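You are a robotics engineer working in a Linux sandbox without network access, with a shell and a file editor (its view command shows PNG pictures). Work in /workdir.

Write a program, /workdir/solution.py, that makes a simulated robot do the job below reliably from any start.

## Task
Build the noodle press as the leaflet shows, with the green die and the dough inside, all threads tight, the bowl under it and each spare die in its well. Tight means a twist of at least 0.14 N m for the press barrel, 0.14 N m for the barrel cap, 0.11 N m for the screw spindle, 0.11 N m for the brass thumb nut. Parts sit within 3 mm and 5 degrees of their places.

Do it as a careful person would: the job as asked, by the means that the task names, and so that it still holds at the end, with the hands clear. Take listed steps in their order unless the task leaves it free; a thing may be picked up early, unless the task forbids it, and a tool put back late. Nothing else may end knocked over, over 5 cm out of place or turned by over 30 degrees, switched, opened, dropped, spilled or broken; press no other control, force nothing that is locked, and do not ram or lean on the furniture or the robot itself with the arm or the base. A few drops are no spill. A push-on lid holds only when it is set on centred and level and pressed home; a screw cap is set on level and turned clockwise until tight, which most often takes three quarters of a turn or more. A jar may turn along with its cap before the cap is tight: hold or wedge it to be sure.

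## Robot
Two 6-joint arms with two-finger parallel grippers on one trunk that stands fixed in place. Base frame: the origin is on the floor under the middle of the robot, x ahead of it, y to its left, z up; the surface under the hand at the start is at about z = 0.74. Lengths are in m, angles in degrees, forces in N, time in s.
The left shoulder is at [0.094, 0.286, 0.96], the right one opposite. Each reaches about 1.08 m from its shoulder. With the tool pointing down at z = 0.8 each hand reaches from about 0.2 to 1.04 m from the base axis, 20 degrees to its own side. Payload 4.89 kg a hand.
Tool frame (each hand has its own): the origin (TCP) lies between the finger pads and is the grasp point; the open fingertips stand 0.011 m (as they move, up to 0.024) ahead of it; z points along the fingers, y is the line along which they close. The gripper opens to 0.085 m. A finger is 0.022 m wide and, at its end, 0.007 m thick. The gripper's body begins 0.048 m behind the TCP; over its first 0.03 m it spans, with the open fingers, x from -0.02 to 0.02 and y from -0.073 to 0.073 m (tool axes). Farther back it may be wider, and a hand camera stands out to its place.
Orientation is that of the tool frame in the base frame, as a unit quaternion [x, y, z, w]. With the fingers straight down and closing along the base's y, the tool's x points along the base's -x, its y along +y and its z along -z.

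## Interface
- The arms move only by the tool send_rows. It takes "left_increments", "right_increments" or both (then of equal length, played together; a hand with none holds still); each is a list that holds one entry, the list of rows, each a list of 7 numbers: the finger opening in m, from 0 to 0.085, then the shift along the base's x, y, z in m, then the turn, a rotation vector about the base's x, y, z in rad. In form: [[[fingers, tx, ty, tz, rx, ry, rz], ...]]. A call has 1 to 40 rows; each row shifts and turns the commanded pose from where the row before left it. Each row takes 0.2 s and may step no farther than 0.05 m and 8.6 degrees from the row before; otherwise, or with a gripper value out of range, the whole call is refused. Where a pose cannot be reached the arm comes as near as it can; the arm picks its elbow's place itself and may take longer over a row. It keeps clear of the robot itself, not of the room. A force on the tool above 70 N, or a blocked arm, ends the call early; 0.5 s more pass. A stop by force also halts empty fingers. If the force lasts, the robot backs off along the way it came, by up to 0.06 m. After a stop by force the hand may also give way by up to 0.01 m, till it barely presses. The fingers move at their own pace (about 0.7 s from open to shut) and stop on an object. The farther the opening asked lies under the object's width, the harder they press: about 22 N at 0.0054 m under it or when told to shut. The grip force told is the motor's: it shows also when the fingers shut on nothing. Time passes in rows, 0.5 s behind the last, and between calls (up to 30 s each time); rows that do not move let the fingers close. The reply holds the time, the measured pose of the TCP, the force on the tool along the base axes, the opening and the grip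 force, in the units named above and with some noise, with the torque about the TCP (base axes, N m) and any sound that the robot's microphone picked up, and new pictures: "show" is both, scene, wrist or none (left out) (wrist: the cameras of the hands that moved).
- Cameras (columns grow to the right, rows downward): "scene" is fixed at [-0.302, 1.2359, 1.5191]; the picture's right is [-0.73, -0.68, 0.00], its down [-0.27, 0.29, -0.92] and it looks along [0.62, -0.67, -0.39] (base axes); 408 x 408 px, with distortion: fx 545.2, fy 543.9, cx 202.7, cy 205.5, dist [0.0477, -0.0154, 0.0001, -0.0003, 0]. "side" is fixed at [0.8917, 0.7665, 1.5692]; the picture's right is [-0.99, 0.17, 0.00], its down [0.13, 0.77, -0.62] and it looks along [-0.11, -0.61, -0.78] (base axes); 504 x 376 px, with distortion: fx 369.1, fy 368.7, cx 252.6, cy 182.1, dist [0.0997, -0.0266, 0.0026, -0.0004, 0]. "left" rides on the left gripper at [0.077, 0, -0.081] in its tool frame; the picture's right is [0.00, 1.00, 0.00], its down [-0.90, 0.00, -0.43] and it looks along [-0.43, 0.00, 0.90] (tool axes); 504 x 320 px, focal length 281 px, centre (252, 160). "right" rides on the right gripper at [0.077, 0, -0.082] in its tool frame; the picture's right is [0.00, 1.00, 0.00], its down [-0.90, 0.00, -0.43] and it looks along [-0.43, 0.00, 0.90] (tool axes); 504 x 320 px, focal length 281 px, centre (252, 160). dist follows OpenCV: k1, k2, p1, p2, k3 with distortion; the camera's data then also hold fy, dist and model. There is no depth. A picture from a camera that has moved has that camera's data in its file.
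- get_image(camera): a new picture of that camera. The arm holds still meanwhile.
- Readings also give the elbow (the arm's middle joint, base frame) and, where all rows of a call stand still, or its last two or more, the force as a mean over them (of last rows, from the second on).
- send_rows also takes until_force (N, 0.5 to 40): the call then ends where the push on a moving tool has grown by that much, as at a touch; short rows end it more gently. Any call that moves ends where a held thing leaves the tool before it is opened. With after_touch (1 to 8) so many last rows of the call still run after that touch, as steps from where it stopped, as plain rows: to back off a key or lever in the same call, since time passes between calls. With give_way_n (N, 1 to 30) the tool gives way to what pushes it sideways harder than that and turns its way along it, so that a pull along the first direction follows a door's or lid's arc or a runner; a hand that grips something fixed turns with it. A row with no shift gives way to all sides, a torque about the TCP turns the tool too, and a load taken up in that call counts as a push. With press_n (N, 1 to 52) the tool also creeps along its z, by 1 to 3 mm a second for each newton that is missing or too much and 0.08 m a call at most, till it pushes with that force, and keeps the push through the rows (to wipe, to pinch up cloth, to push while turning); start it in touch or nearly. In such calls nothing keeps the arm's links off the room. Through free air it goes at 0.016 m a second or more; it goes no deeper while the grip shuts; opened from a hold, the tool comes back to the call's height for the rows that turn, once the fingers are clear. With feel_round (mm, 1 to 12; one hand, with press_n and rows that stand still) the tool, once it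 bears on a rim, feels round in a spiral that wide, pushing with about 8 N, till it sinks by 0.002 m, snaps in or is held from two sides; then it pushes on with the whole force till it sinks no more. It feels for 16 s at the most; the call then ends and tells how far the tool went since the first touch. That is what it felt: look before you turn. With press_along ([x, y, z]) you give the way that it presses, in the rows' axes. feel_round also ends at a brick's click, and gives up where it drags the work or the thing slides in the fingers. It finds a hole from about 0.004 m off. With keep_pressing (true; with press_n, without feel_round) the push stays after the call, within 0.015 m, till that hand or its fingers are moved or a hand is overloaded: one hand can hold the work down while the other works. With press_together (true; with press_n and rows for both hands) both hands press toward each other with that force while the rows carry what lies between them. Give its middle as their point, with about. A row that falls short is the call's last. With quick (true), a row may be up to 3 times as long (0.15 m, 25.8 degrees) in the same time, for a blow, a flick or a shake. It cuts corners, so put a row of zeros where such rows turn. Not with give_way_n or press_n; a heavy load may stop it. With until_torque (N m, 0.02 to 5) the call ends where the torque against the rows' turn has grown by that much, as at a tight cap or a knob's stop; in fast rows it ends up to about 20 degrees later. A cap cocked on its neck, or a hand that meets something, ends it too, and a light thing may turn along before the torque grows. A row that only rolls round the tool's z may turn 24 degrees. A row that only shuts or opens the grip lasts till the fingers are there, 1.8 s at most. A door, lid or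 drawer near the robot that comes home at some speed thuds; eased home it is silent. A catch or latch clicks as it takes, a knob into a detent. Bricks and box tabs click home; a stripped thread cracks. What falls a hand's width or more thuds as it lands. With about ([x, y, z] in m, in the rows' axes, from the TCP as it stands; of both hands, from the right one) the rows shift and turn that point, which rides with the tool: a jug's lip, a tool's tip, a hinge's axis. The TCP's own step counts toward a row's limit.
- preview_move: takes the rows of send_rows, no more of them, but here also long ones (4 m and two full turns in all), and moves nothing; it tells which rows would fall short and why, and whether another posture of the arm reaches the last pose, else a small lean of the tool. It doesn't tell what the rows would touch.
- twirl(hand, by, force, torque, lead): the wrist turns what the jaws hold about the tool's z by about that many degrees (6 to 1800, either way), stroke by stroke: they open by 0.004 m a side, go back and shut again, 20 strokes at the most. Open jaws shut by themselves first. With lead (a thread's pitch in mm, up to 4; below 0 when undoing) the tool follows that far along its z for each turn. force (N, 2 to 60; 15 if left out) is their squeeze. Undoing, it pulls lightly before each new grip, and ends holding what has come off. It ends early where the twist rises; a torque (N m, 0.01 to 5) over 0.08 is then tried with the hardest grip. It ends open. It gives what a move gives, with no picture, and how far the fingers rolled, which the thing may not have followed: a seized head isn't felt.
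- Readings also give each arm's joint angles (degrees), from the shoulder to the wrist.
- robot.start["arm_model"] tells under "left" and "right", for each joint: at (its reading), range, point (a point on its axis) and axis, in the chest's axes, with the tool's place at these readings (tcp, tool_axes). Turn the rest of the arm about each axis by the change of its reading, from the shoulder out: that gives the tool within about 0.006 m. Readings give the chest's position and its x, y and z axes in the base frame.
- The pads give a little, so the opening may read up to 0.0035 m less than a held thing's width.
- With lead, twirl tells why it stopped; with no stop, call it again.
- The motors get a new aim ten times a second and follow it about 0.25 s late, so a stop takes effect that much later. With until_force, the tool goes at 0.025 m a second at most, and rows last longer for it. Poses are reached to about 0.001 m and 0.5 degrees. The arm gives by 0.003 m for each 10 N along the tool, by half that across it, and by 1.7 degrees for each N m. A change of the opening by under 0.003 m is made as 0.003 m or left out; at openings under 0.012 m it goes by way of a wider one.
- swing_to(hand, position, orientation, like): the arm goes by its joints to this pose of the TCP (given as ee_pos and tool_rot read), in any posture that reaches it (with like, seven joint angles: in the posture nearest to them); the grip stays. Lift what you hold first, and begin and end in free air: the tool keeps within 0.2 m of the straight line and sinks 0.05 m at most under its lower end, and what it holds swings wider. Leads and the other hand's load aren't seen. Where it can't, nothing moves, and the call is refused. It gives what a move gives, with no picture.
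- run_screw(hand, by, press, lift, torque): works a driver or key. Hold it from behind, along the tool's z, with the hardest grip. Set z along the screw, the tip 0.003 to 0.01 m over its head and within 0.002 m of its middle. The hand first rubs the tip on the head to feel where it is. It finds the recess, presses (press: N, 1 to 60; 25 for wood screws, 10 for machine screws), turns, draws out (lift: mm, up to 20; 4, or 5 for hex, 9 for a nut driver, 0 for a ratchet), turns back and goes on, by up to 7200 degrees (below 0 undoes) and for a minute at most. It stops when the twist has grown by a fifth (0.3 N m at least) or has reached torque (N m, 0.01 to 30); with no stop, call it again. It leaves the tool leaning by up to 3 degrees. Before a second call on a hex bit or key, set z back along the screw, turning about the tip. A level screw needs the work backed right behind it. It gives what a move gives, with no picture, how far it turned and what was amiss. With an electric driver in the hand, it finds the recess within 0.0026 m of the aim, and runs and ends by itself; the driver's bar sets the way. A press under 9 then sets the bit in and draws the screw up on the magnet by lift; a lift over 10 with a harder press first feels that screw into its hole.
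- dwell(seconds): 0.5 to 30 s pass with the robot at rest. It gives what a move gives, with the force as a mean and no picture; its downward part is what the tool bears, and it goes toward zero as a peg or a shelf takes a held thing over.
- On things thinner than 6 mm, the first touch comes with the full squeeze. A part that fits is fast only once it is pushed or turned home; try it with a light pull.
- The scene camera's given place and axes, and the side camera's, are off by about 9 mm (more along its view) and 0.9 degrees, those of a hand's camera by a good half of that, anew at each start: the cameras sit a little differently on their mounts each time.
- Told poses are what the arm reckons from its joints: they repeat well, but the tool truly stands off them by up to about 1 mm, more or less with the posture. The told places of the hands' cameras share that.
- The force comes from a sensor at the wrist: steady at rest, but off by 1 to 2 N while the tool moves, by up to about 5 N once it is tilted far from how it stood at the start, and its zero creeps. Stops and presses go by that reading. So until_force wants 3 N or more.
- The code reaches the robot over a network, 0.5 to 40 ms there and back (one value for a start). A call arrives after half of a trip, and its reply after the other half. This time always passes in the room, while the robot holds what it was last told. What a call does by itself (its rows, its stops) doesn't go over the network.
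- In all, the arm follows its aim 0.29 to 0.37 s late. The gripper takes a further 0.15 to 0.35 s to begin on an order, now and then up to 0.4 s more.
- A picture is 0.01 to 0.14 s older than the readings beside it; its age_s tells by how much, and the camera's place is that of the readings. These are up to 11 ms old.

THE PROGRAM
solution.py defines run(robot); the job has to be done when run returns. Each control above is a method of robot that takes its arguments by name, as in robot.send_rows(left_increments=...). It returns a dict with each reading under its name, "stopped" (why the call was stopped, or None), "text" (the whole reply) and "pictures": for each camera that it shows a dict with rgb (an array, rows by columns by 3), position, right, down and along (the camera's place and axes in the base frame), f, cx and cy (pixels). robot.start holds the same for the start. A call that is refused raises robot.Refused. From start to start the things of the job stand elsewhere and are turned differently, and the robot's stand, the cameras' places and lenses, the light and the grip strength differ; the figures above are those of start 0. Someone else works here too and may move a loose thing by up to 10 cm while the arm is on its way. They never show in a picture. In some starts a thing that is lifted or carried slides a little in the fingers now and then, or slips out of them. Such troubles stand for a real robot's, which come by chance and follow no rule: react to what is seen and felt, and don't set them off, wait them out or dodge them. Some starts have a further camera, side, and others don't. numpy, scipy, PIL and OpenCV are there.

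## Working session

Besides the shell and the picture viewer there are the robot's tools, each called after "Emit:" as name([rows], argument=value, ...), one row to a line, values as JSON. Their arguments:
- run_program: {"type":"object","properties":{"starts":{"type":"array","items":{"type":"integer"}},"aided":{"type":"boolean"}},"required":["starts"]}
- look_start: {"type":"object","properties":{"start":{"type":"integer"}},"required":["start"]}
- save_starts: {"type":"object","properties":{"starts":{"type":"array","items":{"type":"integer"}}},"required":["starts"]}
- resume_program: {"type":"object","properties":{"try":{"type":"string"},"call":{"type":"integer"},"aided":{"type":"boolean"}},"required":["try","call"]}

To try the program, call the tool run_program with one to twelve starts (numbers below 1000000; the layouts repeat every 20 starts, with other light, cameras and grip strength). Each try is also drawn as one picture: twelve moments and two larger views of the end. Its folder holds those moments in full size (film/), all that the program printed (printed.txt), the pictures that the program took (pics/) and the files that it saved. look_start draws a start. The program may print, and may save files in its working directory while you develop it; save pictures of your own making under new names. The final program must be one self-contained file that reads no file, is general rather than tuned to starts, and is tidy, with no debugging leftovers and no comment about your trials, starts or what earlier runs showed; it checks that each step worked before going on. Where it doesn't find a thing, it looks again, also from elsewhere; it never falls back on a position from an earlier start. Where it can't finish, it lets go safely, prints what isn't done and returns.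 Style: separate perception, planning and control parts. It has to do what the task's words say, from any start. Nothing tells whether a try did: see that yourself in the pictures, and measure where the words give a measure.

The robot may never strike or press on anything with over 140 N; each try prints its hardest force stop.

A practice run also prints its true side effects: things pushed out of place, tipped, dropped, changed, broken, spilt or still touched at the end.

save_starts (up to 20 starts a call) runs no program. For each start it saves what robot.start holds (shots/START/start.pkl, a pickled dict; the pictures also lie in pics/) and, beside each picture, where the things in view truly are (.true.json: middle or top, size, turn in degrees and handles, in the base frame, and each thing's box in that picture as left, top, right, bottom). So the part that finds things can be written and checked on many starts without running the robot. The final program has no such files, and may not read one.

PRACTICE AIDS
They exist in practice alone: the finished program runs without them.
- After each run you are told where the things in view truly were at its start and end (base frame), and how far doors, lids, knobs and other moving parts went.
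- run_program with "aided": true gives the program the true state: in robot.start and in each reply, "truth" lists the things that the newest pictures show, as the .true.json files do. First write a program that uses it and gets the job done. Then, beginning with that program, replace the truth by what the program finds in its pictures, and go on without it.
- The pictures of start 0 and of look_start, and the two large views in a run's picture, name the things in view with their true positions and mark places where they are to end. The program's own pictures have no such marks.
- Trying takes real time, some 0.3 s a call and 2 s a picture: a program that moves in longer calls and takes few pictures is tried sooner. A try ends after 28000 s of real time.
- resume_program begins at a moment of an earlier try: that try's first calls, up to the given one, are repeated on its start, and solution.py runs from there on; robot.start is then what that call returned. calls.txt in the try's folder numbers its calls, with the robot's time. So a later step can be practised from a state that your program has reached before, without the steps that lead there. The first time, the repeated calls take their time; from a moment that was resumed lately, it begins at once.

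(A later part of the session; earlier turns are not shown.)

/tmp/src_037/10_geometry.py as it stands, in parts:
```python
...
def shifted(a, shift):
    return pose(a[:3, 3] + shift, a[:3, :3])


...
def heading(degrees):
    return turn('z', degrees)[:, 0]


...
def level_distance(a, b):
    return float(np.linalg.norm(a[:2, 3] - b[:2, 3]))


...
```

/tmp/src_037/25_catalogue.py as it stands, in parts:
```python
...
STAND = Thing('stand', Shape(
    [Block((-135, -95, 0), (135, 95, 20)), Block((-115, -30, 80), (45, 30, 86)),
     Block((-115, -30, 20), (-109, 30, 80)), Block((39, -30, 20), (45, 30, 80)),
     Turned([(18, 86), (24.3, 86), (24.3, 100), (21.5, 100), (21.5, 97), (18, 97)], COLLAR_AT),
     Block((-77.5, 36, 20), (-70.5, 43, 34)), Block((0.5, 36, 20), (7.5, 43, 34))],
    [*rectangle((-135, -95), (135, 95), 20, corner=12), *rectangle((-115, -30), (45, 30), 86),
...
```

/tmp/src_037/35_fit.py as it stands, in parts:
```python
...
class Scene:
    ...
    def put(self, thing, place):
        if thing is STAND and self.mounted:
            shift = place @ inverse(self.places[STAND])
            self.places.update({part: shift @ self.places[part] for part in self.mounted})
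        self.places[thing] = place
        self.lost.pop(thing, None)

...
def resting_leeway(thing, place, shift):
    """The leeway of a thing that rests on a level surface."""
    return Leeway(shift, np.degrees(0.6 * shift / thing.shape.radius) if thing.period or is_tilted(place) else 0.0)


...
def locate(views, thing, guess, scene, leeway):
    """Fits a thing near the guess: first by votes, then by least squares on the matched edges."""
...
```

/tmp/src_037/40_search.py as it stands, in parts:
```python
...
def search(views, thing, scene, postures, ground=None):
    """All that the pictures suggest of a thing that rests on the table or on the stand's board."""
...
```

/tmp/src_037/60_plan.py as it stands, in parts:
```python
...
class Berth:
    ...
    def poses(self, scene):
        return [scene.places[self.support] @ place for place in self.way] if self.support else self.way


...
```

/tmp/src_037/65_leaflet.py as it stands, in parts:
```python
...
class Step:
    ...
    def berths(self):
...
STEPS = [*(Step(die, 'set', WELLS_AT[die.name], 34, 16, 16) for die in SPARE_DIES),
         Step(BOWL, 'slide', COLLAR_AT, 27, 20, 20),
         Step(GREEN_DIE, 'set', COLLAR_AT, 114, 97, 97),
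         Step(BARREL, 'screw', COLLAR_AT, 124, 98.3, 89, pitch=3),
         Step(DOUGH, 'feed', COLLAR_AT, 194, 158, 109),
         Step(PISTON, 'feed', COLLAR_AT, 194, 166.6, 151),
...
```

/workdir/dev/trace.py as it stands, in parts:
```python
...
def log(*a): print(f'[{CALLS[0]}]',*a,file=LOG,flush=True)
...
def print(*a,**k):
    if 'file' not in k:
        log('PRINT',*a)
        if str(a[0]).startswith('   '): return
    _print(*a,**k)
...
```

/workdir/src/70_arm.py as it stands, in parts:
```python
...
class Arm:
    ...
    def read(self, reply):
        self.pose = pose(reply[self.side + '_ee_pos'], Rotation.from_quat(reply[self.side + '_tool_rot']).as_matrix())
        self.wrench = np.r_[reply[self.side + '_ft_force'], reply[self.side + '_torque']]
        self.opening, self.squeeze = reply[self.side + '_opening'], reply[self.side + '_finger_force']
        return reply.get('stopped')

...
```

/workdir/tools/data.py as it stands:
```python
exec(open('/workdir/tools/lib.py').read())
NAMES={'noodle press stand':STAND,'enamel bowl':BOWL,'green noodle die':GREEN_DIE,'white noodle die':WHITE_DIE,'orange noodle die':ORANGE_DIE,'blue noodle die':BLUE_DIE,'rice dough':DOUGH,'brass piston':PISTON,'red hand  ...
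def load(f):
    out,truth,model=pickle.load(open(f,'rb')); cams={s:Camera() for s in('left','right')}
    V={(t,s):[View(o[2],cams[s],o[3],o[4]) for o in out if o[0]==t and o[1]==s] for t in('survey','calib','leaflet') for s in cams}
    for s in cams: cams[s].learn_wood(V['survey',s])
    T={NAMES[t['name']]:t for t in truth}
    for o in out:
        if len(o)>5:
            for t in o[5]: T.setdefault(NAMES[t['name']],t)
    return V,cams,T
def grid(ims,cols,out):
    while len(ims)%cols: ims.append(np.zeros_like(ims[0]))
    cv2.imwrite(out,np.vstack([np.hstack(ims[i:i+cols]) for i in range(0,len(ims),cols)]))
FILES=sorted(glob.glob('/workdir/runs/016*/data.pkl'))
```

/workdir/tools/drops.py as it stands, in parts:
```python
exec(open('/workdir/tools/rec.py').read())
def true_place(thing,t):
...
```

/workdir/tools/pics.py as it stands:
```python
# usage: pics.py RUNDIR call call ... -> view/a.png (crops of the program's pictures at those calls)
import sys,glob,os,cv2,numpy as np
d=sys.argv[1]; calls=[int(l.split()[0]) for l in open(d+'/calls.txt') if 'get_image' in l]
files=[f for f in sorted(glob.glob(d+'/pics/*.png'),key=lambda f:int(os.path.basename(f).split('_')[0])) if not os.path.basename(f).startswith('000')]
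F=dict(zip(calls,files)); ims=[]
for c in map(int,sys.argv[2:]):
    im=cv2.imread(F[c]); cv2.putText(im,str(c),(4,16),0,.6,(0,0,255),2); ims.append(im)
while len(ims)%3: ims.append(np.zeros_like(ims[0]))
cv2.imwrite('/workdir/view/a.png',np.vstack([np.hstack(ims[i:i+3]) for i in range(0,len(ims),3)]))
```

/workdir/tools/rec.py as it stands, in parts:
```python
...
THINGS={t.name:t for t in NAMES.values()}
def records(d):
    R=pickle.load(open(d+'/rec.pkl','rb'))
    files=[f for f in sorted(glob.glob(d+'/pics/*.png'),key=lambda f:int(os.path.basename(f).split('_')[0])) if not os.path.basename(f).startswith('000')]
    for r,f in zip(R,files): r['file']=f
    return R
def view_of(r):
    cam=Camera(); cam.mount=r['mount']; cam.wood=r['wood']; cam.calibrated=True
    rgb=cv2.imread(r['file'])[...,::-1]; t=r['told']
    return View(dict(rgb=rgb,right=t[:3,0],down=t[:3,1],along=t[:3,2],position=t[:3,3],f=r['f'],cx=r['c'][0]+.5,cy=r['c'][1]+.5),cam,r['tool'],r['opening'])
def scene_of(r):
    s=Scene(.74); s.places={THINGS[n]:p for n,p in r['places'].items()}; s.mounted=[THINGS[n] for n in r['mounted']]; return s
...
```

```bash
cd /workdir && cat src/40_search.py && sed -n 52,230p src/35_fit.py
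```

```text
# ----------------------------------------------------------------------------
# Perception: searching the table for a thing
# ----------------------------------------------------------------------------
MAP_CELL = 3 * MM
MAP_CORNER = np.array([0.2, -0.75])
MAP_SIZE = (350, 500)


def resting_pose(thing, posture, yaw=0.0):
    """How a thing rests on a level surface at z = 0, its middle over the origin. The spindle stands in its holder."""
    foot = HOLDER_FLOOR if thing is SPINDLE else 0.0
    tilt, height = {'upright': (0, foot), 'flipped': (180, thing.height), 'lying': thing.lying}[posture]
    place = pose(height * UP, turn('z', yaw) @ turn('y', tilt))
    return shifted(place, -apply(place, thing.mark.middle) * [1, 1, 0])


def unexplained(view, thing, scene, ground=None):
    """The pixels that show neither the fingers nor a known thing other than this one and its ground."""
    mask, ground = np.zeros_like(view.free), ground or (HOLDER if thing is SPINDLE else None)
    for shape, place in scene.others(thing):
        if not (ground and shape is ground.shape):
            mask |= view.silhouette(shape.hulls, place)
    return view.free & (1 - grown(mask, 1))


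def colour_map(views, masks, colours, height):
    """How much every cell of a level plane shows the colours, as a mean over the views."""
    total, weight = np.zeros((2, *MAP_SIZE[::-1]), np.float32)
    cells = np.array([[MAP_CELL, 0, MAP_CORNER[0]], [0, MAP_CELL, MAP_CORNER[1]], [0, 0, height], [0, 0, 1]])
    for view, mask in zip(views, masks):
        lens = np.array([[view.focal, 0, view.centre[0]], [0, view.focal, view.centre[1]], [0, 0, 1]])
        to_pixels = lens @ (inverse(view.pose) @ cells)[:3]
        trust = mask * view.steepness ** 6 * (view.steepness > 0.5)
        ahead = (np.arange(MAP_SIZE[0]) * to_pixels[2, 0] + np.arange(MAP_SIZE[1])[:, None] * to_pixels[2, 1]
                 + to_pixels[2, 2]) > 0
        for layer, source in ((total, trust * view.share(colours)), (weight, trust)):
            layer += ahead * cv2.warpPerspective(source, to_pixels, MAP_SIZE,
                                                 flags=cv2.INTER_LINEAR | cv2.WARP_INVERSE_MAP)
    return total / (weight + 0.002)


def table_top(views, height):
    """The cells of the map that lie on the table: the hull of the largest wooden area."""
    wood = (colour_map(views, [view.free for view in views], ('wood',), height) > 0.6).astype(np.uint8)
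    _, labels, areas, _ = cv2.connectedComponentsWithStats(cv2.erode(wood, np.ones((5, 5), np.uint8)))
    top = np.zeros_like(wood)
    paint(top, np.argwhere(labels == 1 + areas[1:, cv2.CC_STAT_AREA].argmax())[:, ::-1])
    return top


def footprint_kernel(points):
    """Weights that reward a colour on the points' footprint and count against it just outside."""
    reach = int(np.abs(points[:, :2]).max() / MAP_CELL) + 6
    inside = np.zeros((2 * reach + 1,) * 2, np.uint8)
    columns, rows = np.round(points[:, :2] / MAP_CELL).astype(int).T + reach
    inside[rows, columns] = 1
    inside = cv2.morphologyEx(inside, cv2.MORPH_CLOSE, np.ones((3, 3), np.uint8))
    ring = grown(inside, 4) - grown(inside, 1)
    return (inside / inside.sum() - 0.7 * ring / ring.sum()).astype(np.float32)


def candidates(views, masks, thing, posture, level, region):
    """The places at which the colours in the views suggest the thing, the likeliest first."""
    mark = thing.mark
    period = 360 if posture == 'lying' else thing.period
    spacing = 6 if mark.radius > 0.1 else 12
    rests = [raised(resting_pose(thing, posture, yaw), level) for yaw in np.arange(0, max(period, 1), spacing)]
    height = np.percentile(apply(rests[0], mark.filling)[:, 2], 70)
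    colour = colour_map(views, masks, thing.colours, height)
    fits = np.array([cv2.filter2D(colour, -1, footprint_kernel(apply(rest, mark.filling)),
                                  borderType=cv2.BORDER_REPLICATE) for rest in rests])
    best = fits.max(axis=0) * region
    while best.max() > 0.18:
        row, column = np.unravel_index(best.argmax(), best.shape)
        cv2.circle(best, (int(column), int(row)), int(0.5 * thing.shape.radius / MAP_CELL) + 2, 0, -1)
        yield shifted(rests[fits[:, row, column].argmax()], [*(MAP_CORNER + MAP_CELL * np.array([column, row])), 0])


def colour_agreement(views, masks, thing, place, scene):
    """How well the thing's colours fill its outline at this place, less how far they spill over it."""
    inner, outer = [np.zeros(0)], [np.zeros(1)]
    for view, mask in zip(views, masks):
        for rider, relative in scene.group(thing)[1:]:
            mask = mask & (1 - view.silhouette(rider.hulls, place @ relative))
        share = view.share(thing.colours)
        cells = view.cells(view.project(apply(place, thing.mark.filling)))
        inner.append(share[cells][mask[cells] > 0])
        silhouette = view.silhouette(thing.shape.hulls, place)
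        outer.append(share[(grown(silhouette, 6) > grown(silhouette, 2)) & (mask > 0)])
    inner, outer = np.concatenate(inner), np.concatenate(outer)
    return float(inner.mean() - 1.5 * outer.mean()) if len(inner) else 0.0


def colour_fill(view, thing, place, scene):
    """The share of the thing's colours in the pixels that would show it at this place, past all other things."""
    points = apply(place, thing.shape.filling[::11])
    points = points[view.shows(points)]
    for screen, at in scene.others(thing):
        points = points[~screen.hides(apply(inverse(at), points), apply(inverse(at), view.eye))]
    return float(view.share(thing.colours)[view.cells(view.project(points))].sum() / max(len(points), 1))


def best_views(views, masks, thing, place, count):
    """The views that show the most of a thing from nearest by."""
    points = apply(place, thing.mark.filling[::7])
    worth = [mask[view.cells(view.project(points))].mean() ** 2 / np.linalg.norm(thing.middle(place) - view.eye) ** 2
             for view, mask in zip(views, masks)]
    chosen = [i for i in np.argsort(worth)[::-1][:count] if worth[i] > 0.2 * max(worth)]
    return [views[i] for i in chosen], [masks[i] for i in chosen]


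def level_of(ground, scene):
    """The height of the table or, given the stand, of its board, and the cells of the map that it covers."""
    if ground is None:
        return scene.table, cv2.erode(scene.top, np.ones((11, 11), np.uint8), borderValue=0)
    corners, region = apply(scene.places[ground], ground.shape.hulls[0]), np.zeros_like(scene.top)
    paint(region, (corners[:, :2] - MAP_CORNER) / MAP_CELL)
    return corners[:, 2].max(), region


@dataclass(order=True)
class Find:
    """A place at which a thing may be, and how much its colours and edges speak for it."""
    score: float = 0.0
    place: np.ndarray = field(default=None, compare=False)


def judge(views, masks, thing, guess, scene):
    """Fits a thing that rests on a level near a guess."""
    calibrated = all(view.camera.calibrated for view in views)
    views, masks = best_views(views, masks, thing, guess, 3 if calibrated else 1)
    if not views:
        return Find(0.0, guess)
    turning = 45 if thing.period == 90 else 12 if thing.period or is_tilted(guess) else 0
    leeway = Leeway(max(0.009, 0.16 * thing.shape.radius), turning, lift=0.0005 if calibrated else 0.012)
    sighting = locate(views, thing, guess, scene, leeway)
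    colour = colour_agreement(views, masks, thing, sighting.place, scene)
    return Find(sighting.support * max(colour, 0) * min(1.0, sighting.seen / 0.5), sighting.place)


def search(views, thing, scene, postures, ground=None):
    """All that the pictures suggest of a thing that rests on the table or on the stand's board."""
    masks = [unexplained(view, thing, scene, ground) for view in views]
    finds = [Find()]
    for posture in postures:
        for rank, place in zip(range(12), candidates(views, masks, thing, posture, *level_of(ground, scene))):
            if rank >= 4 and max(finds).score > 0.45:
                break
            for yaw in (0, 180) if posture == 'lying' or thing.period == 360 else (0,):
                guess = turned_about(place, apply(place, thing.mark.middle), turn('z', yaw))
                finds.append(judge(views, masks, thing, guess, scene))
    return finds


def attitudes(thing):
    """Rotations that cover the ways in which a thing can lean, closer together for a large one."""
    spacing = min(18.0, np.degrees(9 * MM / thing.shape.radius))
    for tilt in np.linspace(0, thing.steepest, round(thing.steepest / spacing) + 1):
        for yaw in np.linspace(0, 360, int(360 * np.sin(np.radians(tilt)) / spacing) + 1, endpoint=False):
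            for spin in np.arange(0, max(thing.period, 1), 15):
                yield turn('z', yaw) @ turn('y', tilt) @ turn('z', spin - yaw)


def leaning_guesses(views, thing, scene, near):
    """For every attitude, the place near a point at which the outline gathers the most votes."""
    across = steps(7 * MM + thing.shape.radius / 4, 3 * MM)
    shifts = lattice(across, across, np.arange(-21, 31, 3) * MM)
    for rotation in attitudes(thing):
        guess = pose(near - rotation @ thing.shape.middle, rotation)
        if outlines := outlines_of(views, thing, guess, scene):
            votes = sum(outline.votes(guess, shifts) for outline in outlines)
            length = sum(outline.weights.sum() for outline in outlines)
            yield Find(votes.max() / length ** 0.75, shifted(guess, shifts[votes.argmax()]))


def refine(views, masks, thing, guess, scene, leeway):
    """Fits a thing to close views. These tell more by their edges than by their colours."""
    for _ in range(3):
        sighting = locate(views, thing, guess, scene, leeway)
        guess = sighting.place
    colour = colour_agreement(views, masks, thing, guess, scene)
    return Find(sighting.support * np.sqrt(max(colour, 0)) * min(1.0, sighting.seen / 0.5), guess)


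def examine(views, thing, scene, near):
    """Fits a thing near a point in any attitude. It is taken to rest on a level if that fits nearly as well."""
    masks = [unexplained(view, thing, scene, scene.ground_at(near)) for view in views]
    guesses = sorted(leaning_guesses(views, thing, scene, near), reverse=True)[:8]
    if not guesses:
        return Find()
    free = Leeway(2 * MM, 5, lift=2 * MM, tilt=8)
    leaning = max(refine(views, masks, thing, guess.place, scene, free) for guess in guesses)
    middle, yaw = thing.middle(leaning.place), bearing(leaning.place[:3, 0 if thing.period else 2])
    level = level_of(scene.ground_at(middle), scene)[0]
    rests = [shifted(resting_pose(thing, posture, yaw + turned), [*middle[:2], level])
             for posture in thing.postures for turned in ((0, 180) if posture == 'lying' else (0,))]
    resting = max(refine(views, masks, thing, rest, scene, resting_leeway(thing, rest, 4 * MM)) for rest in rests)
    return resting if resting.score > 0.75 * leaning.score else leaning


def find_leaflet(views, scene):
    """The leaflet faces the robot: it is a wide block that is not wood, with wood before it and at its sides."""
    masks = [unexplained(view, LEAFLET, scene) for view in views]
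    wood = colour_map(views, masks, ('wood',), scene.table)
    other = colour_map(views, masks, [colour for colour in HUES if colour != 'wood'], scene.table) * scene.top
    across, cell = steps(0.2, 0.01), MAP_CELL
    areas = [(other, lattice(across, np.arange(0.005, 0.09, 0.01))),
             (wood, lattice(across, np.arange(-0.035, 0, 0.01))),
             (wood, lattice([-0.24, -0.22, 0.22, 0.24], [-0.005, 0.005, 0.015]))]
    guess, best = None, 0.0
    for yaw in -90 + steps(45, 3):
        fit = 0
        for colour, points in areas:
            kernel = np.zeros((171, 171), np.float32)
            columns, rows = np.round(points @ turn('z', yaw)[:2, :2].T / cell).astype(int).T + 85
            kernel[rows, columns] = 1 / len(points)
            fit = fit + cv2.filter2D(colour, -1, kernel, borderType=cv2.BORDER_CONSTANT) / len(areas)
        if fit.max() > best:
            row, column = np.unravel_index(fit.argmax(), fit.shape)
            guess, best = pose([*(MAP_CORNER + cell * np.array([column, row])), scene.table], turn('z', yaw)), fit.max()
    return Find(float(best) - 0.4, locate(views, LEAFLET, guess, scene, Leeway(0.03, 4.0)).place)


class Leeway:
    """How far a thing may be from where it is expected: a shift along two axes and a turn about the third."""
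    shift: float
    turn: float = 0.0
    axes: np.ndarray = None
    lift: float = 0.1 * MM
    tilt: float = 0.01

    def __post_init__(self):
        self.axes = np.eye(3) if self.axes is None else self.axes

    def stiffness(self):
        spread = [self.shift, self.shift, self.lift, *np.radians([self.tilt, self.tilt, self.turn + 0.01])]
        frame = np.kron(np.eye(2), self.axes)
        return frame @ np.diag(1 / np.square(spread)) @ frame.T


def resting_leeway(thing, place, shift):
    """The leeway of a thing that rests on a level surface."""
    return Leeway(shift, np.degrees(0.6 * shift / thing.shape.radius) if thing.period or is_tilted(place) else 0.0)


@dataclass
class Sighting:
    place: np.ndarray
    support: float      # the share of the edges in view that the pictures confirm
    seen: float         # the share of the edges that is in view, in the best picture


class Outline:
    """The edges that one view would show of a thing that is at about this place."""

    def __init__(self, view, thing, place, scene):
        self.view, self.hub = view, thing.shape.middle
        group = scene.group(thing)
        screens = [(shape, place @ relative) for shape, relative in group] + scene.others(thing)
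        columns, whole = [], 0.0
        for shape, relative in group:
            points, tangents, weights = shape.visible_edges(apply(inverse(place @ relative), view.eye))
            whole += weights.sum()
            points, tangents = apply(relative, points), tangents @ relative[:3, :3].T
            world = apply(place, points)
            seen = view.shows(world)
            for screen, at in screens:
                if screen is not shape and seen.any() and self.in_line(screen, at, thing, place):
                    seen[seen] = ~screen.hides(apply(inverse(at), world[seen]), apply(inverse(at), view.eye))
            columns.append((points[seen], tangents[seen], weights[seen]))
        self.points, self.tangents, self.weights = (np.concatenate(column) for column in zip(*columns))
        self.seen = self.weights.sum() / max(whole, 1e-6)

    def in_line(self, screen, at, thing, place):
        first, second = apply(at, screen.middle) - self.view.eye, thing.middle(place) - self.view.eye
        widths = [screen.radius / np.linalg.norm(first), thing.shape.radius / np.linalg.norm(second)]
        return np.radians(angle_between(first, second)) < np.arcsin(np.minimum(widths, 1)).sum()

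    def votes(self, place, shifts):
        """How well the picture's edges agree with the outline, for each shift of the place."""
        view, every = self.view, len(self.points) // 160 + 1
        points = apply(place, self.points[::every])
        normals = view.normals(points, self.tangents[::every] @ place[:3, :3].T)
        layers = np.round(np.arctan2(normals[:, 1], normals[:, 0]) / np.pi * view.DIRECTIONS).astype(np.int32)
        local = apply(inverse(view.pose), points).astype(np.float32)
        moves = (shifts @ view.pose[:3, :3]).astype(np.float32)
        scale = view.focal / np.maximum(local[:, 2] + moves[:, 2:], 0.01)
        columns, rows = (np.clip((local[:, k] + moves[:, k, None]) * scale + float(view.centre[k] + 0.5),
                                 0, int(view.size[k] - 1)).astype(np.int32) for k in (0, 1))
        return view.edge_maps[layers % view.DIRECTIONS, rows, columns] @ (every * self.weights[::every])

    def match(self, place, reach):
        """Finds the picture's edge beside every point, at most reach pixels away."""
        points = apply(place, self.points)
        pixels = self.view.project(points)
        self.normals = self.view.normals(points, self.tangents @ place[:3, :3].T)
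        offsets = steps(reach + 0.5, 0.25)
        probes = (pixels[:, None] + offsets[:, None] * self.normals[:, None]).astype(np.float32)
        profiles = cv2.remap(self.view.image, probes[..., 0], probes[..., 1], cv2.INTER_CUBIC,
                             borderMode=cv2.BORDER_REPLICATE)
        slopes, offsets = np.linalg.norm(profiles[:, 4:] - profiles[:, :-4], axis=2), offsets[2:-2]
        best = (slopes * np.exp(-0.5 * (offsets / reach) ** 2)).argmax(axis=1)
        strength = slopes[np.arange(len(best)), best] * (best > 0) * (best < len(offsets) - 1)
        self.found = pixels + offsets[best, None] * self.normals
        self.clarity = strength ** 2 / (strength ** 2 + 8 ** 2)

    def equations(self, place, tolerance):
        """The matches' misses and weights, and how the misses follow a twist of the thing and of the camera."""
        view, world = self.view, apply(place, self.points)
        local = apply(inverse(view.pose), world)
        misses = np.sum(self.normals * (self.found - view.pixels(local)), axis=1)
        weights = self.weights * self.clarity / (1 + (misses / tolerance) ** 2)
        inward = -np.sum(self.normals * local[:, :2], axis=1) / local[:, 2]
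        by_local = np.c_[self.normals, inward] * view.focal / local[:, 2:]
        by_world = by_local @ view.pose[:3, :3].T
        by_thing = np.c_[by_world, np.cross(world - apply(place, self.hub), by_world)]
        return misses, weights, by_thing, -np.c_[by_local, np.cross(local, by_local)]


def nudged(thing, place, step):
    return shifted(turned_about(place, thing.middle(place), twist(step)[:3, :3]), step[:3])


def outlines_of(views, thing, place, scene):
    outlines = [Outline(view, thing, place, scene) for view in views]
    return [outline for outline in outlines if len(outline.points) >= 8]


def support_of(outlines, place):
    for outline in outlines:
        outline.match(place, 2.0)
    confirmed = sum(outline.equations(place, 1.0)[1].sum() for outline in outlines)
    return confirmed / max(sum(outline.weights.sum() for outline in outlines), 1e-6)


def align(views, thing, guess, scene, leeway):
    """The place within the leeway at which the outline gathers the most votes."""
    pixel = min(np.linalg.norm(thing.middle(guess) - view.eye) / view.focal for view in views)
    reach = steps(leeway.shift, max(1.5 * pixel, leeway.shift / 14))
    lifts = steps(leeway.lift, 4 * MM) if leeway.lift > 2 * MM else [0.0]
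    shifts = lattice(reach, reach, lifts) @ leeway.axes.T
    outlines, best, most = outlines_of(views, thing, guess, scene), guess, 0.0
    for angle in steps(leeway.turn, np.degrees(2.5 * pixel / thing.shape.radius)) if outlines else ():
        place = turned_about(guess, thing.middle(guess), turn(leeway.axes[:, 2], angle))
        votes = sum(outline.votes(place, shifts) for outline in outlines)
        if votes.max() > most:
            best, most = shifted(place, shifts[votes.argmax()]), votes.max()
    return best


def locate(views, thing, guess, scene, leeway):
    """Fits a thing near the guess: first by votes, then by least squares on the matched edges."""
    place = align(views, thing, guess, scene, leeway)
    stiffness, total = leeway.stiffness(), np.zeros(6)
    for reaches in ((3.0, 2.5), (2.0, 1.5, 1.5)):
        outlines = outlines_of(views, thing, place, scene)
        if not outlines:
            return Sighting(place, 0.0, 0.0)
        for reach in reaches:
            normal, pull = stiffness.copy(), -stiffness @ total
            for outline in outlines:
                outline.match(place, reach)
                misses, weights, by_thing, _ = outline.equations(place, 0.4 * reach)
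                normal += by_thing.T @ (weights[:, None] * by_thing) / EDGE_REDUNDANCY
                pull += by_thing.T @ (weights * misses) / EDGE_REDUNDANCY
            step = np.linalg.solve(normal, pull)
            place, total = nudged(thing, place, step), total + step
    return Sighting(place, support_of(outlines, place), max(outline.seen for outline in outlines))


EDGE_REDUNDANCY = 4.0


def calibrate(camera, views, scene):
    """Finds the camera's mount and the stand's place from views all round the stand. Returns the worst support."""
    place = scene.places[STAND]
    outlines = []
    for view in views:
        own = locate([view], STAND, place, scene, Leeway(0.024, 2.5, lift=0.024, tilt=1.0)).place
        for outline in outlines_of([view], STAND, own, scene):
            outline.match(own, 2.0)
            outlines.append(outline)
    stiffness = np.diag(1 / np.square([0.05, 0.05, 1e-5, 1e-5, 1e-5, 0.1, 0.005, 0.005, 0.005, 0.01, 0.01, 0.01]))
    total = np.zeros(12)
    for tolerance in (30, 10, 4, 2, 1.2, 1.0, 0.8, 0.6, 0.6):
        normal, pull = stiffness.copy(), -stiffness @ total
        for outline in outlines:
            if tolerance < 2:
                outline.match(place, 2.5 * tolerance)
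            misses, weights, by_thing, by_mount = outline.equations(place, tolerance)
            slopes = np.c_[by_thing, by_mount]
            normal += slopes.T @ (weights[:, None] * slopes) / EDGE_REDUNDANCY
            pull += slopes.T @ (weights * misses) / EDGE_REDUNDANCY
        step = np.linalg.solve(normal, pull)
        place, camera.mount, total = nudged(STAND, place, step[:6]), camera.mount @ twist(step[6:]), total + step
    return place, [support_of([outline], place) for outline in outlines]
```

```bash
cd /workdir && cat src/30_view.py; python3 tools/brief.py runs/046_start215/log.txt 155 172 | cut -c1-150; python3 tools/pics.py runs/046_start215 263 267 271 351 355 359
```

```text
# ----------------------------------------------------------------------------
# Perception: pictures of the hands' cameras
# ----------------------------------------------------------------------------
# Hues are (log red/green, log green/blue), counted from the hue of the table top.
HUES = {'wood': [(0.0, 0.0), (0.03, 0.08), (-0.03, -0.08), (0.07, 0.02)],
        'pale': [(-0.17, -0.32), (-0.11, -0.22), (-0.22, -0.45)],
        'brass': [(0.02, 0.28), (0.08, 0.5), (0.17, 0.7), (-0.08, 0.3)],
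        'orange': [(0.35, 0.2), (0.45, 0.45), (0.6, 0.7)],
        'brown': [(0.2, -0.1), (0.25, 0.1), (0.14, -0.2)],
        'red': [(0.5, -0.25), (0.75, -0.25), (1.0, -0.2)],
        'green': [(-0.75, 0.1), (-0.5, 0.05)],
        'mint': [(-0.55, -0.15), (-0.42, -0.2)],
        'blue': [(-0.75, -0.92), (-0.5, -0.8)]}


def paint(mask, polygon):
    hull = cv2.convexHull(np.round(np.clip(polygon, -3000, 3000) * 4).astype(np.int32))
    cv2.fillConvexPoly(mask, hull, 1, shift=2)


def grown(mask, pixels):
    return cv2.dilate(mask, cv2.getStructuringElement(cv2.MORPH_ELLIPSE, (2 * pixels + 1,) * 2))


class Camera:
    """A hand's camera: how it really sits on its mount, and the hue in which it shows the table."""

    def __init__(self):
        self.mount = np.eye(4)
        self.calibrated = False
        self.wood = np.zeros(2)

    def learn_wood(self, views):
        hues = np.vstack([view.hues[::4, ::4][view.image[::4, ::4, 1] > 60] for view in views])
        self.wood = np.median(hues[(hues[:, 0] > 0.04) & (hues[:, 0] < 0.4) & (hues[:, 1] > 0.18)], axis=0)


class View:
    """One picture, with the place of the camera that took it."""
    DIRECTIONS = 8

    def __init__(self, picture, camera, tool, opening):
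        axes = np.column_stack([picture['right'], picture['down'], picture['along']])
        self.told = pose(picture['position'], Rotation.from_matrix(axes).as_matrix())
        self.focal, self.centre = picture['f'], np.array([picture['cx'], picture['cy']]) - 0.5
        self.image = cv2.GaussianBlur(picture['rgb'].astype(np.float32), (0, 0), 0.6)
        self.size = np.array(self.image.shape[1::-1])
        self.camera, self.tool, self.opening = camera, tool, opening
        self.finger_masks = {}

    @property
    def pose(self):
        return self.told @ self.camera.mount

    @property
    def eye(self):
        return self.pose[:3, 3]

    def pixels(self, local):
        return local[..., :2] / np.maximum(local[..., 2:], 0.01) * self.focal + self.centre

    def project(self, points):
        return self.pixels(apply(inverse(self.pose), points))

    def normals(self, points, tangents):
        along = unit(self.project(points + 0.1 * MM * tangents) - self.project(points))
        return along[:, ::-1] * [-1, 1]

    def silhouette(self, hulls, place):
        mask = np.zeros(self.image.shape[:2], np.uint8)
        for hull in hulls:
            local = apply(inverse(self.pose) @ place, hull)
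            if (local[:, 2] > 0.01).sum() > 2:
                paint(mask, self.pixels(local))
        return mask

    @property
    def free(self):
        """The pixels that neither the fingers nor the picture's border spoil."""
        margin = 3 if self.camera.calibrated else 16
        if margin not in self.finger_masks:
            mask = 1 - grown(self.silhouette(finger_hulls(self.opening), self.tool), margin)
            mask[:2], mask[-2:], mask[:, :2], mask[:, -2:] = 0, 0, 0, 0
            self.finger_masks[margin] = mask
        return self.finger_masks[margin]

    def cells(self, pixels):
        column, row = np.moveaxis(np.clip(np.round(pixels), 0, self.size - 1).astype(int), -1, 0)
        return row, column

    def shows(self, points):
        return self.free[self.cells(self.project(points))] > 0

    @cached_property
    def steepness(self):
        """For every pixel, the cosine of the angle between its ray and straight down."""
        rays = (lattice(*map(np.arange, self.size[::-1]))[:, ::-1] - self.centre) / self.focal
        downward = unit(np.c_[rays, np.ones(len(rays))]) @ self.told[:3, :3].T @ -UP
        return downward.reshape(self.size[::-1]).astype(np.float32)

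    @cached_property
    def hues(self):
        logs = np.log(self.image + 6)
        return logs[..., :2] - logs[..., 1:]

    @cached_property
    def shares(self):
        """For each colour, how well every pixel fits it, from 0 to 255."""
        hues = self.hues - self.camera.wood.astype(np.float32)
        misfits = np.array([np.min([np.hypot(hues[..., 0] - u, 0.8 * (hues[..., 1] - v)) for u, v in samples], axis=0)
                            for samples in HUES.values()])
        odds = np.exp((misfits.min(axis=0) - misfits) / 0.025)
        shares = dict(zip(HUES, (255 * odds / odds.sum(axis=0)).astype(np.uint8)))
        brightness = self.image.sum(axis=2)
        darkness = 1 - brightness / (cv2.medianBlur((brightness / 3).astype(np.uint8), 31) * 3.0 + 1)
        shares['dark'] = (255 * np.clip((darkness - 0.35) / 0.2, 0, 1)).astype(np.uint8)
        return shares

    def share(self, colours):
        return sum(self.shares[colour] for colour in colours).astype(np.float32) / 255

    @cached_property
    def edge_maps(self):
        """For each direction of an edge's normal, how clearly such an edge passes by every pixel."""
        dx, dy = (cv2.Sobel(self.image, cv2.CV_32F, *order, ksize=3) / 8 for order in ((1, 0), (0, 1)))
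        angles = np.arange(self.DIRECTIONS) * np.pi / self.DIRECTIONS
        slopes = np.array([np.linalg.norm(dx * np.float32(np.cos(a)) + dy * np.float32(np.sin(a)), axis=2)
                           for a in angles])
        across = np.maximum(slopes - 1.2 * np.roll(slopes, self.DIRECTIONS // 2, axis=0), 0)
        return np.array([cv2.GaussianBlur(255 * layer / (layer + 8), (0, 0), 0.8) * self.free
                         for layer in across]).astype(np.uint8)


class Imprint:
    """The edges of a held thing as the hand's camera showed them when the fingers had shut on it."""
    REACH = 40

    def __init__(self, view, thing, place):
        self.rows, self.columns = np.nonzero(grown(view.silhouette(thing.shape.hulls, place), 2) & view.free)
        self.pattern = self.sample(view, 0)
        self.least_likeness = 0.28 if thing.soft else 0.1     # metal mirrors other things as it is turned

    def sample(self, view, shift):
        edges = view.edge_maps[:, np.clip(self.rows + shift, 0, view.size[1] - 1), self.columns].ravel()
        return unit(edges - edges.mean())

    def slide(self, view):
        """By how many pixels the thing has slid since then, or None where the picture no longer shows it."""
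        likeness = [self.pattern @ self.sample(view, shift) for shift in range(-self.REACH, self.REACH + 1)]
        return abs(int(np.argmax(likeness)) - self.REACH) if max(likeness) > self.least_likeness else None


[155] right {'uf': 5.0} 10 [684.7 184.2 51.1] F [ 1.1 0.3 -0.5] open 19.9 0.0
[156] right {} 5 [684.7 184.2 50.6] F [ 0.8 0.1 -0.4] open 3.9 35.7
[158] right {'uf': 7.0} 7 [684.8 184.1 71.3] F [ 1. 0.1 -1.3] open 3.9 36.0
[158] >> hover_over t=294
[159] right {} 26 [933.7 -66.6 137.9] F [ 1.5 0.1 -0.9] open 3.9 36.0
[160] right {'uf': 8.0} 2 [938. -65.8 108.2] F [ 1.1 0.6 -1.1] open 3.9 35.9
[161] right {} 2 [938. -65.7 107.8] F [ 1.3 0.6 -1.1] open 3.9 35.9
[162] locate stand sup 0.63 seen 0.03 moved [ 0.2 -6. -0. ] 0.4° err[-0.3 -5.4 0. ] tilt 0/0
[162] imprint 1 L0 0.83
[163] right {} 4 [938. -72. 107.8] F [ 0.8 0.5 -1.3] open 3.9 36.7
[164] locate stand sup 0.66 seen 0.03 moved [ 0.1 -3. -0. ] 0.0° err[-0.2 -8.4 0. ] tilt 0/0
[164] imprint 1 L0 0.83
[165] right {} 2 [937.8 -74.8 108.6] F [ 1. 0.2 -0.9] open 3.9 36.5
[166] locate stand sup 0.60 seen 0.03 moved [-0.2 1. -0. ] 0.1° err[-0.4 -7.4 0. ] tilt 0/0
[166] imprint 1 L0 0.83
[167] right {} 2 [937.9 -74.8 108.2] F [ 0.9 0.2 -1.1] open 3.9 36.2
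[168] right {} 2 [938.2 -73.5 107.6] F [ 1.2 0.5 -0.9] open 3.9 36.3
[169] right {'uf': 4.0} 10 [938.1 -73.9 78.5] F [ 1.2 0.5 -0.5] open 3.9 35.4
[170] right {'uf': 4.0} 17 [879.5 -74.7 78.4] F [ 1.1 0.1 -1.2] open 3.9 36.1
[171] right {'uf': 3.0} 9 [879.9 -74.5 70.8] F [1.6 0.5 0.2] open 3.9 36.3 stopped in row 9 : TOUCH
[171] >> let_go t=314
[172] right {} 5 [879.9 -74.5 70.8] F [1.4 0.6 0.1] open 19.9 0.0
```

View /workdir/view/a.png

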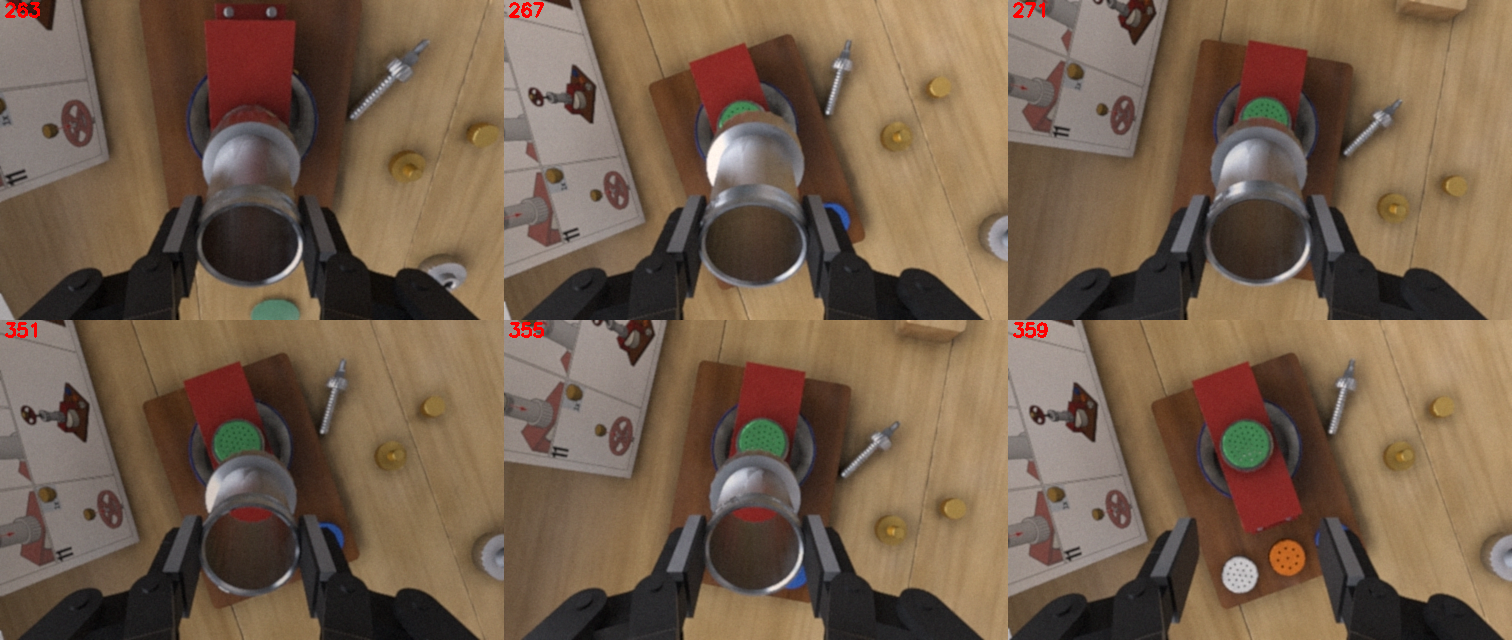

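```bash
cd /workdir && cat > /tmp/a.py <<'EOF'
import re,glob,numpy as np,collections
rows=[]
for f in sorted(glob.glob('runs/03[1-8]_*/log.txt')+glob.glob('runs/046_*/log.txt')):
    cur=''; ctx=''
    for l in open(f):
        if '>> do ' in l: cur=l.split('>> do ')[1].split(' t=')[0]
        if '>> ' in l: ctx=l.split('>> ')[1].split()[0]
        m=re.search(r'\[(\d+)\]\s+locate stand sup (\S+) seen (\S+) moved \[(.*?)\] (\S+)° err\[(.*?)\]',l)
        if m: rows.append((float(m[2]),float(m[3]),np.linalg.norm(np.array(m[4].split(),float)[:2]),np.linalg.norm(np.array(m[6].split(),float)[:2]),cur,ctx,f.split('/')[1],m[1]))
A=np.array([r[:4] for r in rows])
for lo,hi in((0,.05),(.05,.1),(.1,.15),(.15,.2),(.2,.25),(.25,.3),(.3,.45),(.45,1.1)):
    k=(A[:,1]>=lo)&(A[:,1]<hi); ok=k&(A[:,0]>=.5)
    if k.any(): print(lo,hi,k.sum(),'lost',(k&~ok).sum(),'err pct',np.round(np.percentile(A[ok,3],[50,90,99,100]),1) if ok.any() else '', 'sup',np.round(np.percentile(A[k,0],[1,5,50]),2),collections.Counter(r[4] for r,x in zip(rows,k) if x).most_common(4))
print('bad:'); [print(np.round(r[:4],2),*r[4:]) for r in rows if r[0]>=.5 and r[3]>2.2]
print('lost:'); [print(np.round(r[:4],2),*r[4:]) for r in rows if r[0]<.53 and 'start215' not in r[6]]
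EOF
python3 /tmp/a.py
```

```text
0 0.05 15 lost 4 err pct [2.2 7.4 8.3 8.4] sup [0.   0.   0.66] [('', 6), ('barrel', 5), ('bowl', 4)]
0.05 0.1 19 lost 1 err pct [ 1.   1.6 13.2 15.6] sup [0.25 0.5  0.78] [('', 9), ('bowl', 8), ('wheel', 1), ('barrel', 1)]
0.1 0.15 35 lost 0 err pct [1.3 1.9 5.2 6.7] sup [0.59 0.66 0.79] [('bowl', 14), ('', 11), ('wheel', 6), ('blue die', 2)]
0.15 0.2 53 lost 0 err pct [0.9 1.6 2.2 2.3] sup [0.55 0.58 0.7 ] [('white die', 21), ('bowl', 10), ('', 10), ('blue die', 5)]
0.2 0.25 101 lost 0 err pct [1.  1.6 2.5 2.5] sup [0.51 0.58 0.7 ] [('barrel', 24), ('white die', 19), ('bowl', 14), ('', 12)]
0.25 0.3 152 lost 0 err pct [0.9 1.6 2.5 2.9] sup [0.58 0.62 0.69] [('cap', 31), ('thumb nut', 25), ('spindle', 24), ('barrel', 22)]
0.3 0.45 565 lost 0 err pct [0.9 1.6 2.4 2.6] sup [0.56 0.61 0.71] [('orange die', 102), ('wheel', 99), ('blue die', 88), ('spindle', 67)]
0.45 1.1 469 lost 0 err pct [0.9 1.6 2.7 2.8] sup [0.62 0.67 0.74] [('dough', 109), ('piston', 103), ('green die', 72), ('barrel', 64)]
bad:
[0.75 0.42 0.4  2.22] white die sees_home 031_start161 123
[0.74 0.25 0.14 2.2 ] bowl hover_over 031_start161 136
[0.75 0.53 0.14 2.28] green die hover_over 031_start161 159
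[0.77 0.67 0.36 2.48] green die sees_home 031_start161 164
[0.72 0.21 0.14 2.5 ] barrel hover_over 031_start161 213
[0.76 0.5  0.22 2.41] barrel sees_home 031_start161 223
[0.75 0.6  0.2  2.56] dough hover_over 031_start161 235
[0.74 0.58 0.1  2.56] dough hover_over 031_start161 238
[0.77 0.67 0.14 2.55] dough sees_home 031_start161 241
[0.73 0.59 0.2  2.42] piston hover_over 031_start161 253
[0.74 0.57 0.22 2.52] piston hover_over 031_start161 258
[0.77 0.63 0.2  2.64] piston sees_home 031_start161 261
[0.73 0.3  0.73 2.38] cap hover_over 031_start161 272
[0.78 0.36 0.57 2.3 ] cap sees_home 031_start161 282
[0.68 0.18 1.1  2.32] blue die sees_home 031_start162 418
[0.79 0.03 1.68 2.2 ]  hover_over 032_start170 256
[0.57 0.1  7.75 6.66]  hover_over 032_start171 192
[ 0.54  0.08  8.91 15.56]  hover_over 032_start171 194
[0.96 0.03 2.27 2.69]  hover_over 032_start173 293
[0.74 0.03 5.21 5.35]  hover_over 032_start174 199
[0.7  0.35 0.54 2.3 ] spindle hover_over 035_start180 303
[0.74 0.33 0.54 2.26] wheel hover_over 035_start180 325
[0.65 0.27 0.14 2.26] thumb nut hover_over 035_start180 345
[0.74 0.51 0.45 2.68] barrel sees_home 035_start186 205
[0.7  0.59 0.2  2.69] dough hover_over 035_start186 244
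[0.72 0.54 0.1  2.69] dough hover_over 035_start186 247
[0.69 0.65 0.14 2.6 ] dough sees_home 035_start186 250
[0.72 0.59 0.14 2.77] piston hover_over 035_start186 261
[0.73 0.58 0.14 2.73] piston hover_over 035_start186 264
[0.72 0.64 0.1  2.75] piston sees_home 035_start186 267
[0.68 0.27 0.22 2.64] cap hover_over 035_start186 279
[0.71 0.25 0.28 2.91] cap hover_over 035_start186 298
[0.82 0.14 2.06 2.3 ] bowl hover_over 046_start214 134
[0.63 0.03 6.   5.41] bowl hover_over 046_start215 162
[0.66 0.03 3.   8.4 ] bowl hover_over 046_start215 164
[0.6  0.03 1.02 7.41] bowl hover_over 046_start215 166
[0.66 0.24 0.57 2.52] cap sees_home 046_start216 306
[0.7  0.41 0.45 2.6 ] cap sees_home 046_start216 308
[0.67 0.39 0.54 2.52] cap sees_home 046_start216 310
[0.71 0.4  0.51 2.47] cap sees_home 046_start216 312
[0.7  0.28 0.5  2.25] cap sees_home 046_start216 325
[0.67 0.35 0.5  2.28] spindle sees_home 046_start216 363
[0.68 0.38 0.58 2.55] spindle sees_home 046_start216 369
[0.7  0.42 0.4  2.4 ] spindle sees_home 046_start216 382
[0.62 0.34 0.45 2.42] wheel hover_over 046_start216 393
[0.65 0.26 0.14 2.37] wheel sees_home 046_start216 406
[0.65 0.27 0.32 2.38] thumb nut hover_over 046_start216 467
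[0.63 0.33 0.3  2.35] thumb nut sees_home 046_start216 480
[0.6  0.32 0.14 2.38] orange die sees_home 046_start216 481
[0.62 0.36 0.14 2.26] blue die sees_home 046_start216 482
lost:
[ 0.19  0.08  7.24 10.79]  hover_over 032_start171 196
[0.51 0.22 0.32 1.2 ] barrel hover_over 035_start182 200
```

```bash
cd /workdir && cat > /tmp/a.py <<'EOF'
exec(open('/workdir/tools/rec.py').read())
import collections
rng=np.random.default_rng(int(sys.argv[1])); out=collections.defaultdict(list); own=collections.defaultdict(list)
for d in sys.argv[2:]:
    R=records(d)
    for r in R:
        if not r['load'] or 'stand' not in r['places']: continue
        sc=scene_of(r); P=sc.places[STAND]; name=r['load'][0]
        st=next(s for s in STEPS if s.thing.name==name)
        if level_distance(r['tool']@r['load'][1], st.berths[0].poses(sc)[0])>.01: continue
        v=view_of(r); s=locate([v],STAND,P,sc,resting_leeway(STAND,P,.006)); own[name].append((s.support,s.seen))
        # pretend the picture was taken after the stand moved: shift camera+load instead
        for k in range(6):
            sh=rng.uniform(.012,.1)*heading(rng.uniform(0,360)); r2=dict(r); r2['told']=shifted(r['told'],sh); r2['tool']=shifted(r['tool'],sh)
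            v2=view_of(r2); sc2=scene_of(r); sc2.places[THINGS[name]]=shifted(sc2.places[THINGS[name]],sh)
            # expected stand is now where the hand expects it: shift it with the hand, truth stays -> equivalent to moved stand
            sc3=scene_of(r); sc3.put(STAND,shifted(P,sh)); 
            s=locate([v],STAND,shifted(P,sh),sc3,resting_leeway(STAND,P,.006))
            out[name].append((s.support,s.seen,np.linalg.norm(sh),level_distance(s.place,P)))
for n in out:
    a=np.array(out[n]); a=a[a[:,3]>.003]; o=np.array(own[n])
    print(n,len(o),'own sup min/med',np.round([o[:,0].min(),np.median(o[:,0])],2),'seen min',o[:,1].min().round(2),'| moved sup 50/90/max',np.round(np.percentile(a[:,0],[50,90,100]),2),'>.42:',(a[:,0]>.42).mean().round(3),'>.5:',(a[:,0]>.5).mean().round(3))
EOF
(python3 /tmp/a.py 1 runs/035_start17[6-9] runs/035_start18[0-2] > /tmp/p1.txt 2>&1 &); python3 /tmp/a.py 2 runs/035_start18[3-7] runs/046_start21[35] > /tmp/p2.txt 2>&1; sleep 15; cat /tmp/p1.txt; echo; cat /tmp/p2.txt
grep -h -B1 ">> let_go" runs/03[15]_*/log.txt runs/046*/log.txt | grep "open [34]\.[0-9] " | grep "3.0}" | sed 's/stopped in row.*/STOP/' | awk '{print ($NF=="STOP")}' | sort | uniq -c
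```

```text
orange die 7 own sup min/med [0.62 0.74] seen min 0.34 | moved sup 50/90/max [0.15 0.26 0.52] >.42: 0.024 >.5: 0.024
blue die 7 own sup min/med [0.56 0.66] seen min 0.21 | moved sup 50/90/max [0.17 0.31 0.57] >.42: 0.048 >.5: 0.024
white die 7 own sup min/med [0.54 0.63] seen min 0.19 | moved sup 50/90/max [0.19 0.3  0.4 ] >.42: 0.0 >.5: 0.0
bowl 8 own sup min/med [0.71 0.76] seen min 0.03 | moved sup 50/90/max [0.24 0.44 0.47] >.42: 0.146 >.5: 0.0
green die 7 own sup min/med [0.61 0.73] seen min 0.45 | moved sup 50/90/max [0.19 0.25 0.36] >.42: 0.0 >.5: 0.0
barrel 7 own sup min/med [0.51 0.68] seen min 0.21 | moved sup 50/90/max [0.17 0.23 0.49] >.42: 0.024 >.5: 0.0
dough 14 own sup min/med [0.68 0.73] seen min 0.56 | moved sup 50/90/max [0.19 0.27 0.43] >.42: 0.012 >.5: 0.0
piston 15 own sup min/med [0.67 0.74] seen min 0.55 | moved sup 50/90/max [0.19 0.27 0.36] >.42: 0.0 >.5: 0.0
cap 7 own sup min/med [0.61 0.72] seen min 0.27 | moved sup 50/90/max [0.2  0.27 0.41] >.42: 0.0 >.5: 0.0
spindle 7 own sup min/med [0.67 0.72] seen min 0.29 | moved sup 50/90/max [0.23 0.28 0.31] >.42: 0.0 >.5: 0.0
wheel 8 own sup min/med [0.64 0.72] seen min 0.33 | moved sup 50/90/max [0.23 0.32 0.41] >.42: 0.0 >.5: 0.0
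thumb nut 7 own sup min/med [0.58 0.67] seen min 0.25 | moved sup 50/90/max [0.25 0.29 0.31] >.42: 0.0 >.5: 0.0

orange die 7 own sup min/med [0.61 0.71] seen min 0.34 | moved sup 50/90/max [0.14 0.19 0.24] >.42: 0.0 >.5: 0.0
blue die 8 own sup min/med [0.57 0.64] seen min 0.24 | moved sup 50/90/max [0.16 0.23 0.43] >.42: 0.021 >.5: 0.0
white die 7 own sup min/med [0.51 0.6 ] seen min 0.2 | moved sup 50/90/max [0.17 0.29 0.45] >.42: 0.024 >.5: 0.0
bowl 10 own sup min/med [0.6  0.73] seen min 0.03 | moved sup 50/90/max [0.2  0.44 0.58] >.42: 0.117 >.5: 0.05
green die 7 own sup min/med [0.58 0.69] seen min 0.32 | moved sup 50/90/max [0.18 0.27 0.39] >.42: 0.0 >.5: 0.0
barrel 7 own sup min/med [0.5  0.68] seen min 0.22 | moved sup 50/90/max [0.17 0.27 0.41] >.42: 0.0 >.5: 0.0
dough 12 own sup min/med [0.63 0.71] seen min 0.47 | moved sup 50/90/max [0.21 0.29 0.42] >.42: 0.0 >.5: 0.0
piston 12 own sup min/med [0.6  0.73] seen min 0.34 | moved sup 50/90/max [0.19 0.29 0.42] >.42: 0.014 >.5: 0.0
cap 7 own sup min/med [0.66 0.68] seen min 0.25 | moved sup 50/90/max [0.19 0.27 0.29] >.42: 0.0 >.5: 0.0
spindle 6 own sup min/med [0.66 0.69] seen min 0.29 | moved sup 50/90/max [0.2  0.3  0.39] >.42: 0.0 >.5: 0.0
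wheel 7 own sup min/med [0.64 0.68] seen min 0.32 | moved sup 50/90/max [0.24 0.31 0.41] >.42: 0.0 >.5: 0.0
thumb nut 6 own sup min/med [0.62 0.64] seen min 0.26 | moved sup 50/90/max [0.23 0.29 0.33] >.42: 0.0 >.5: 0.0
     29 1
```

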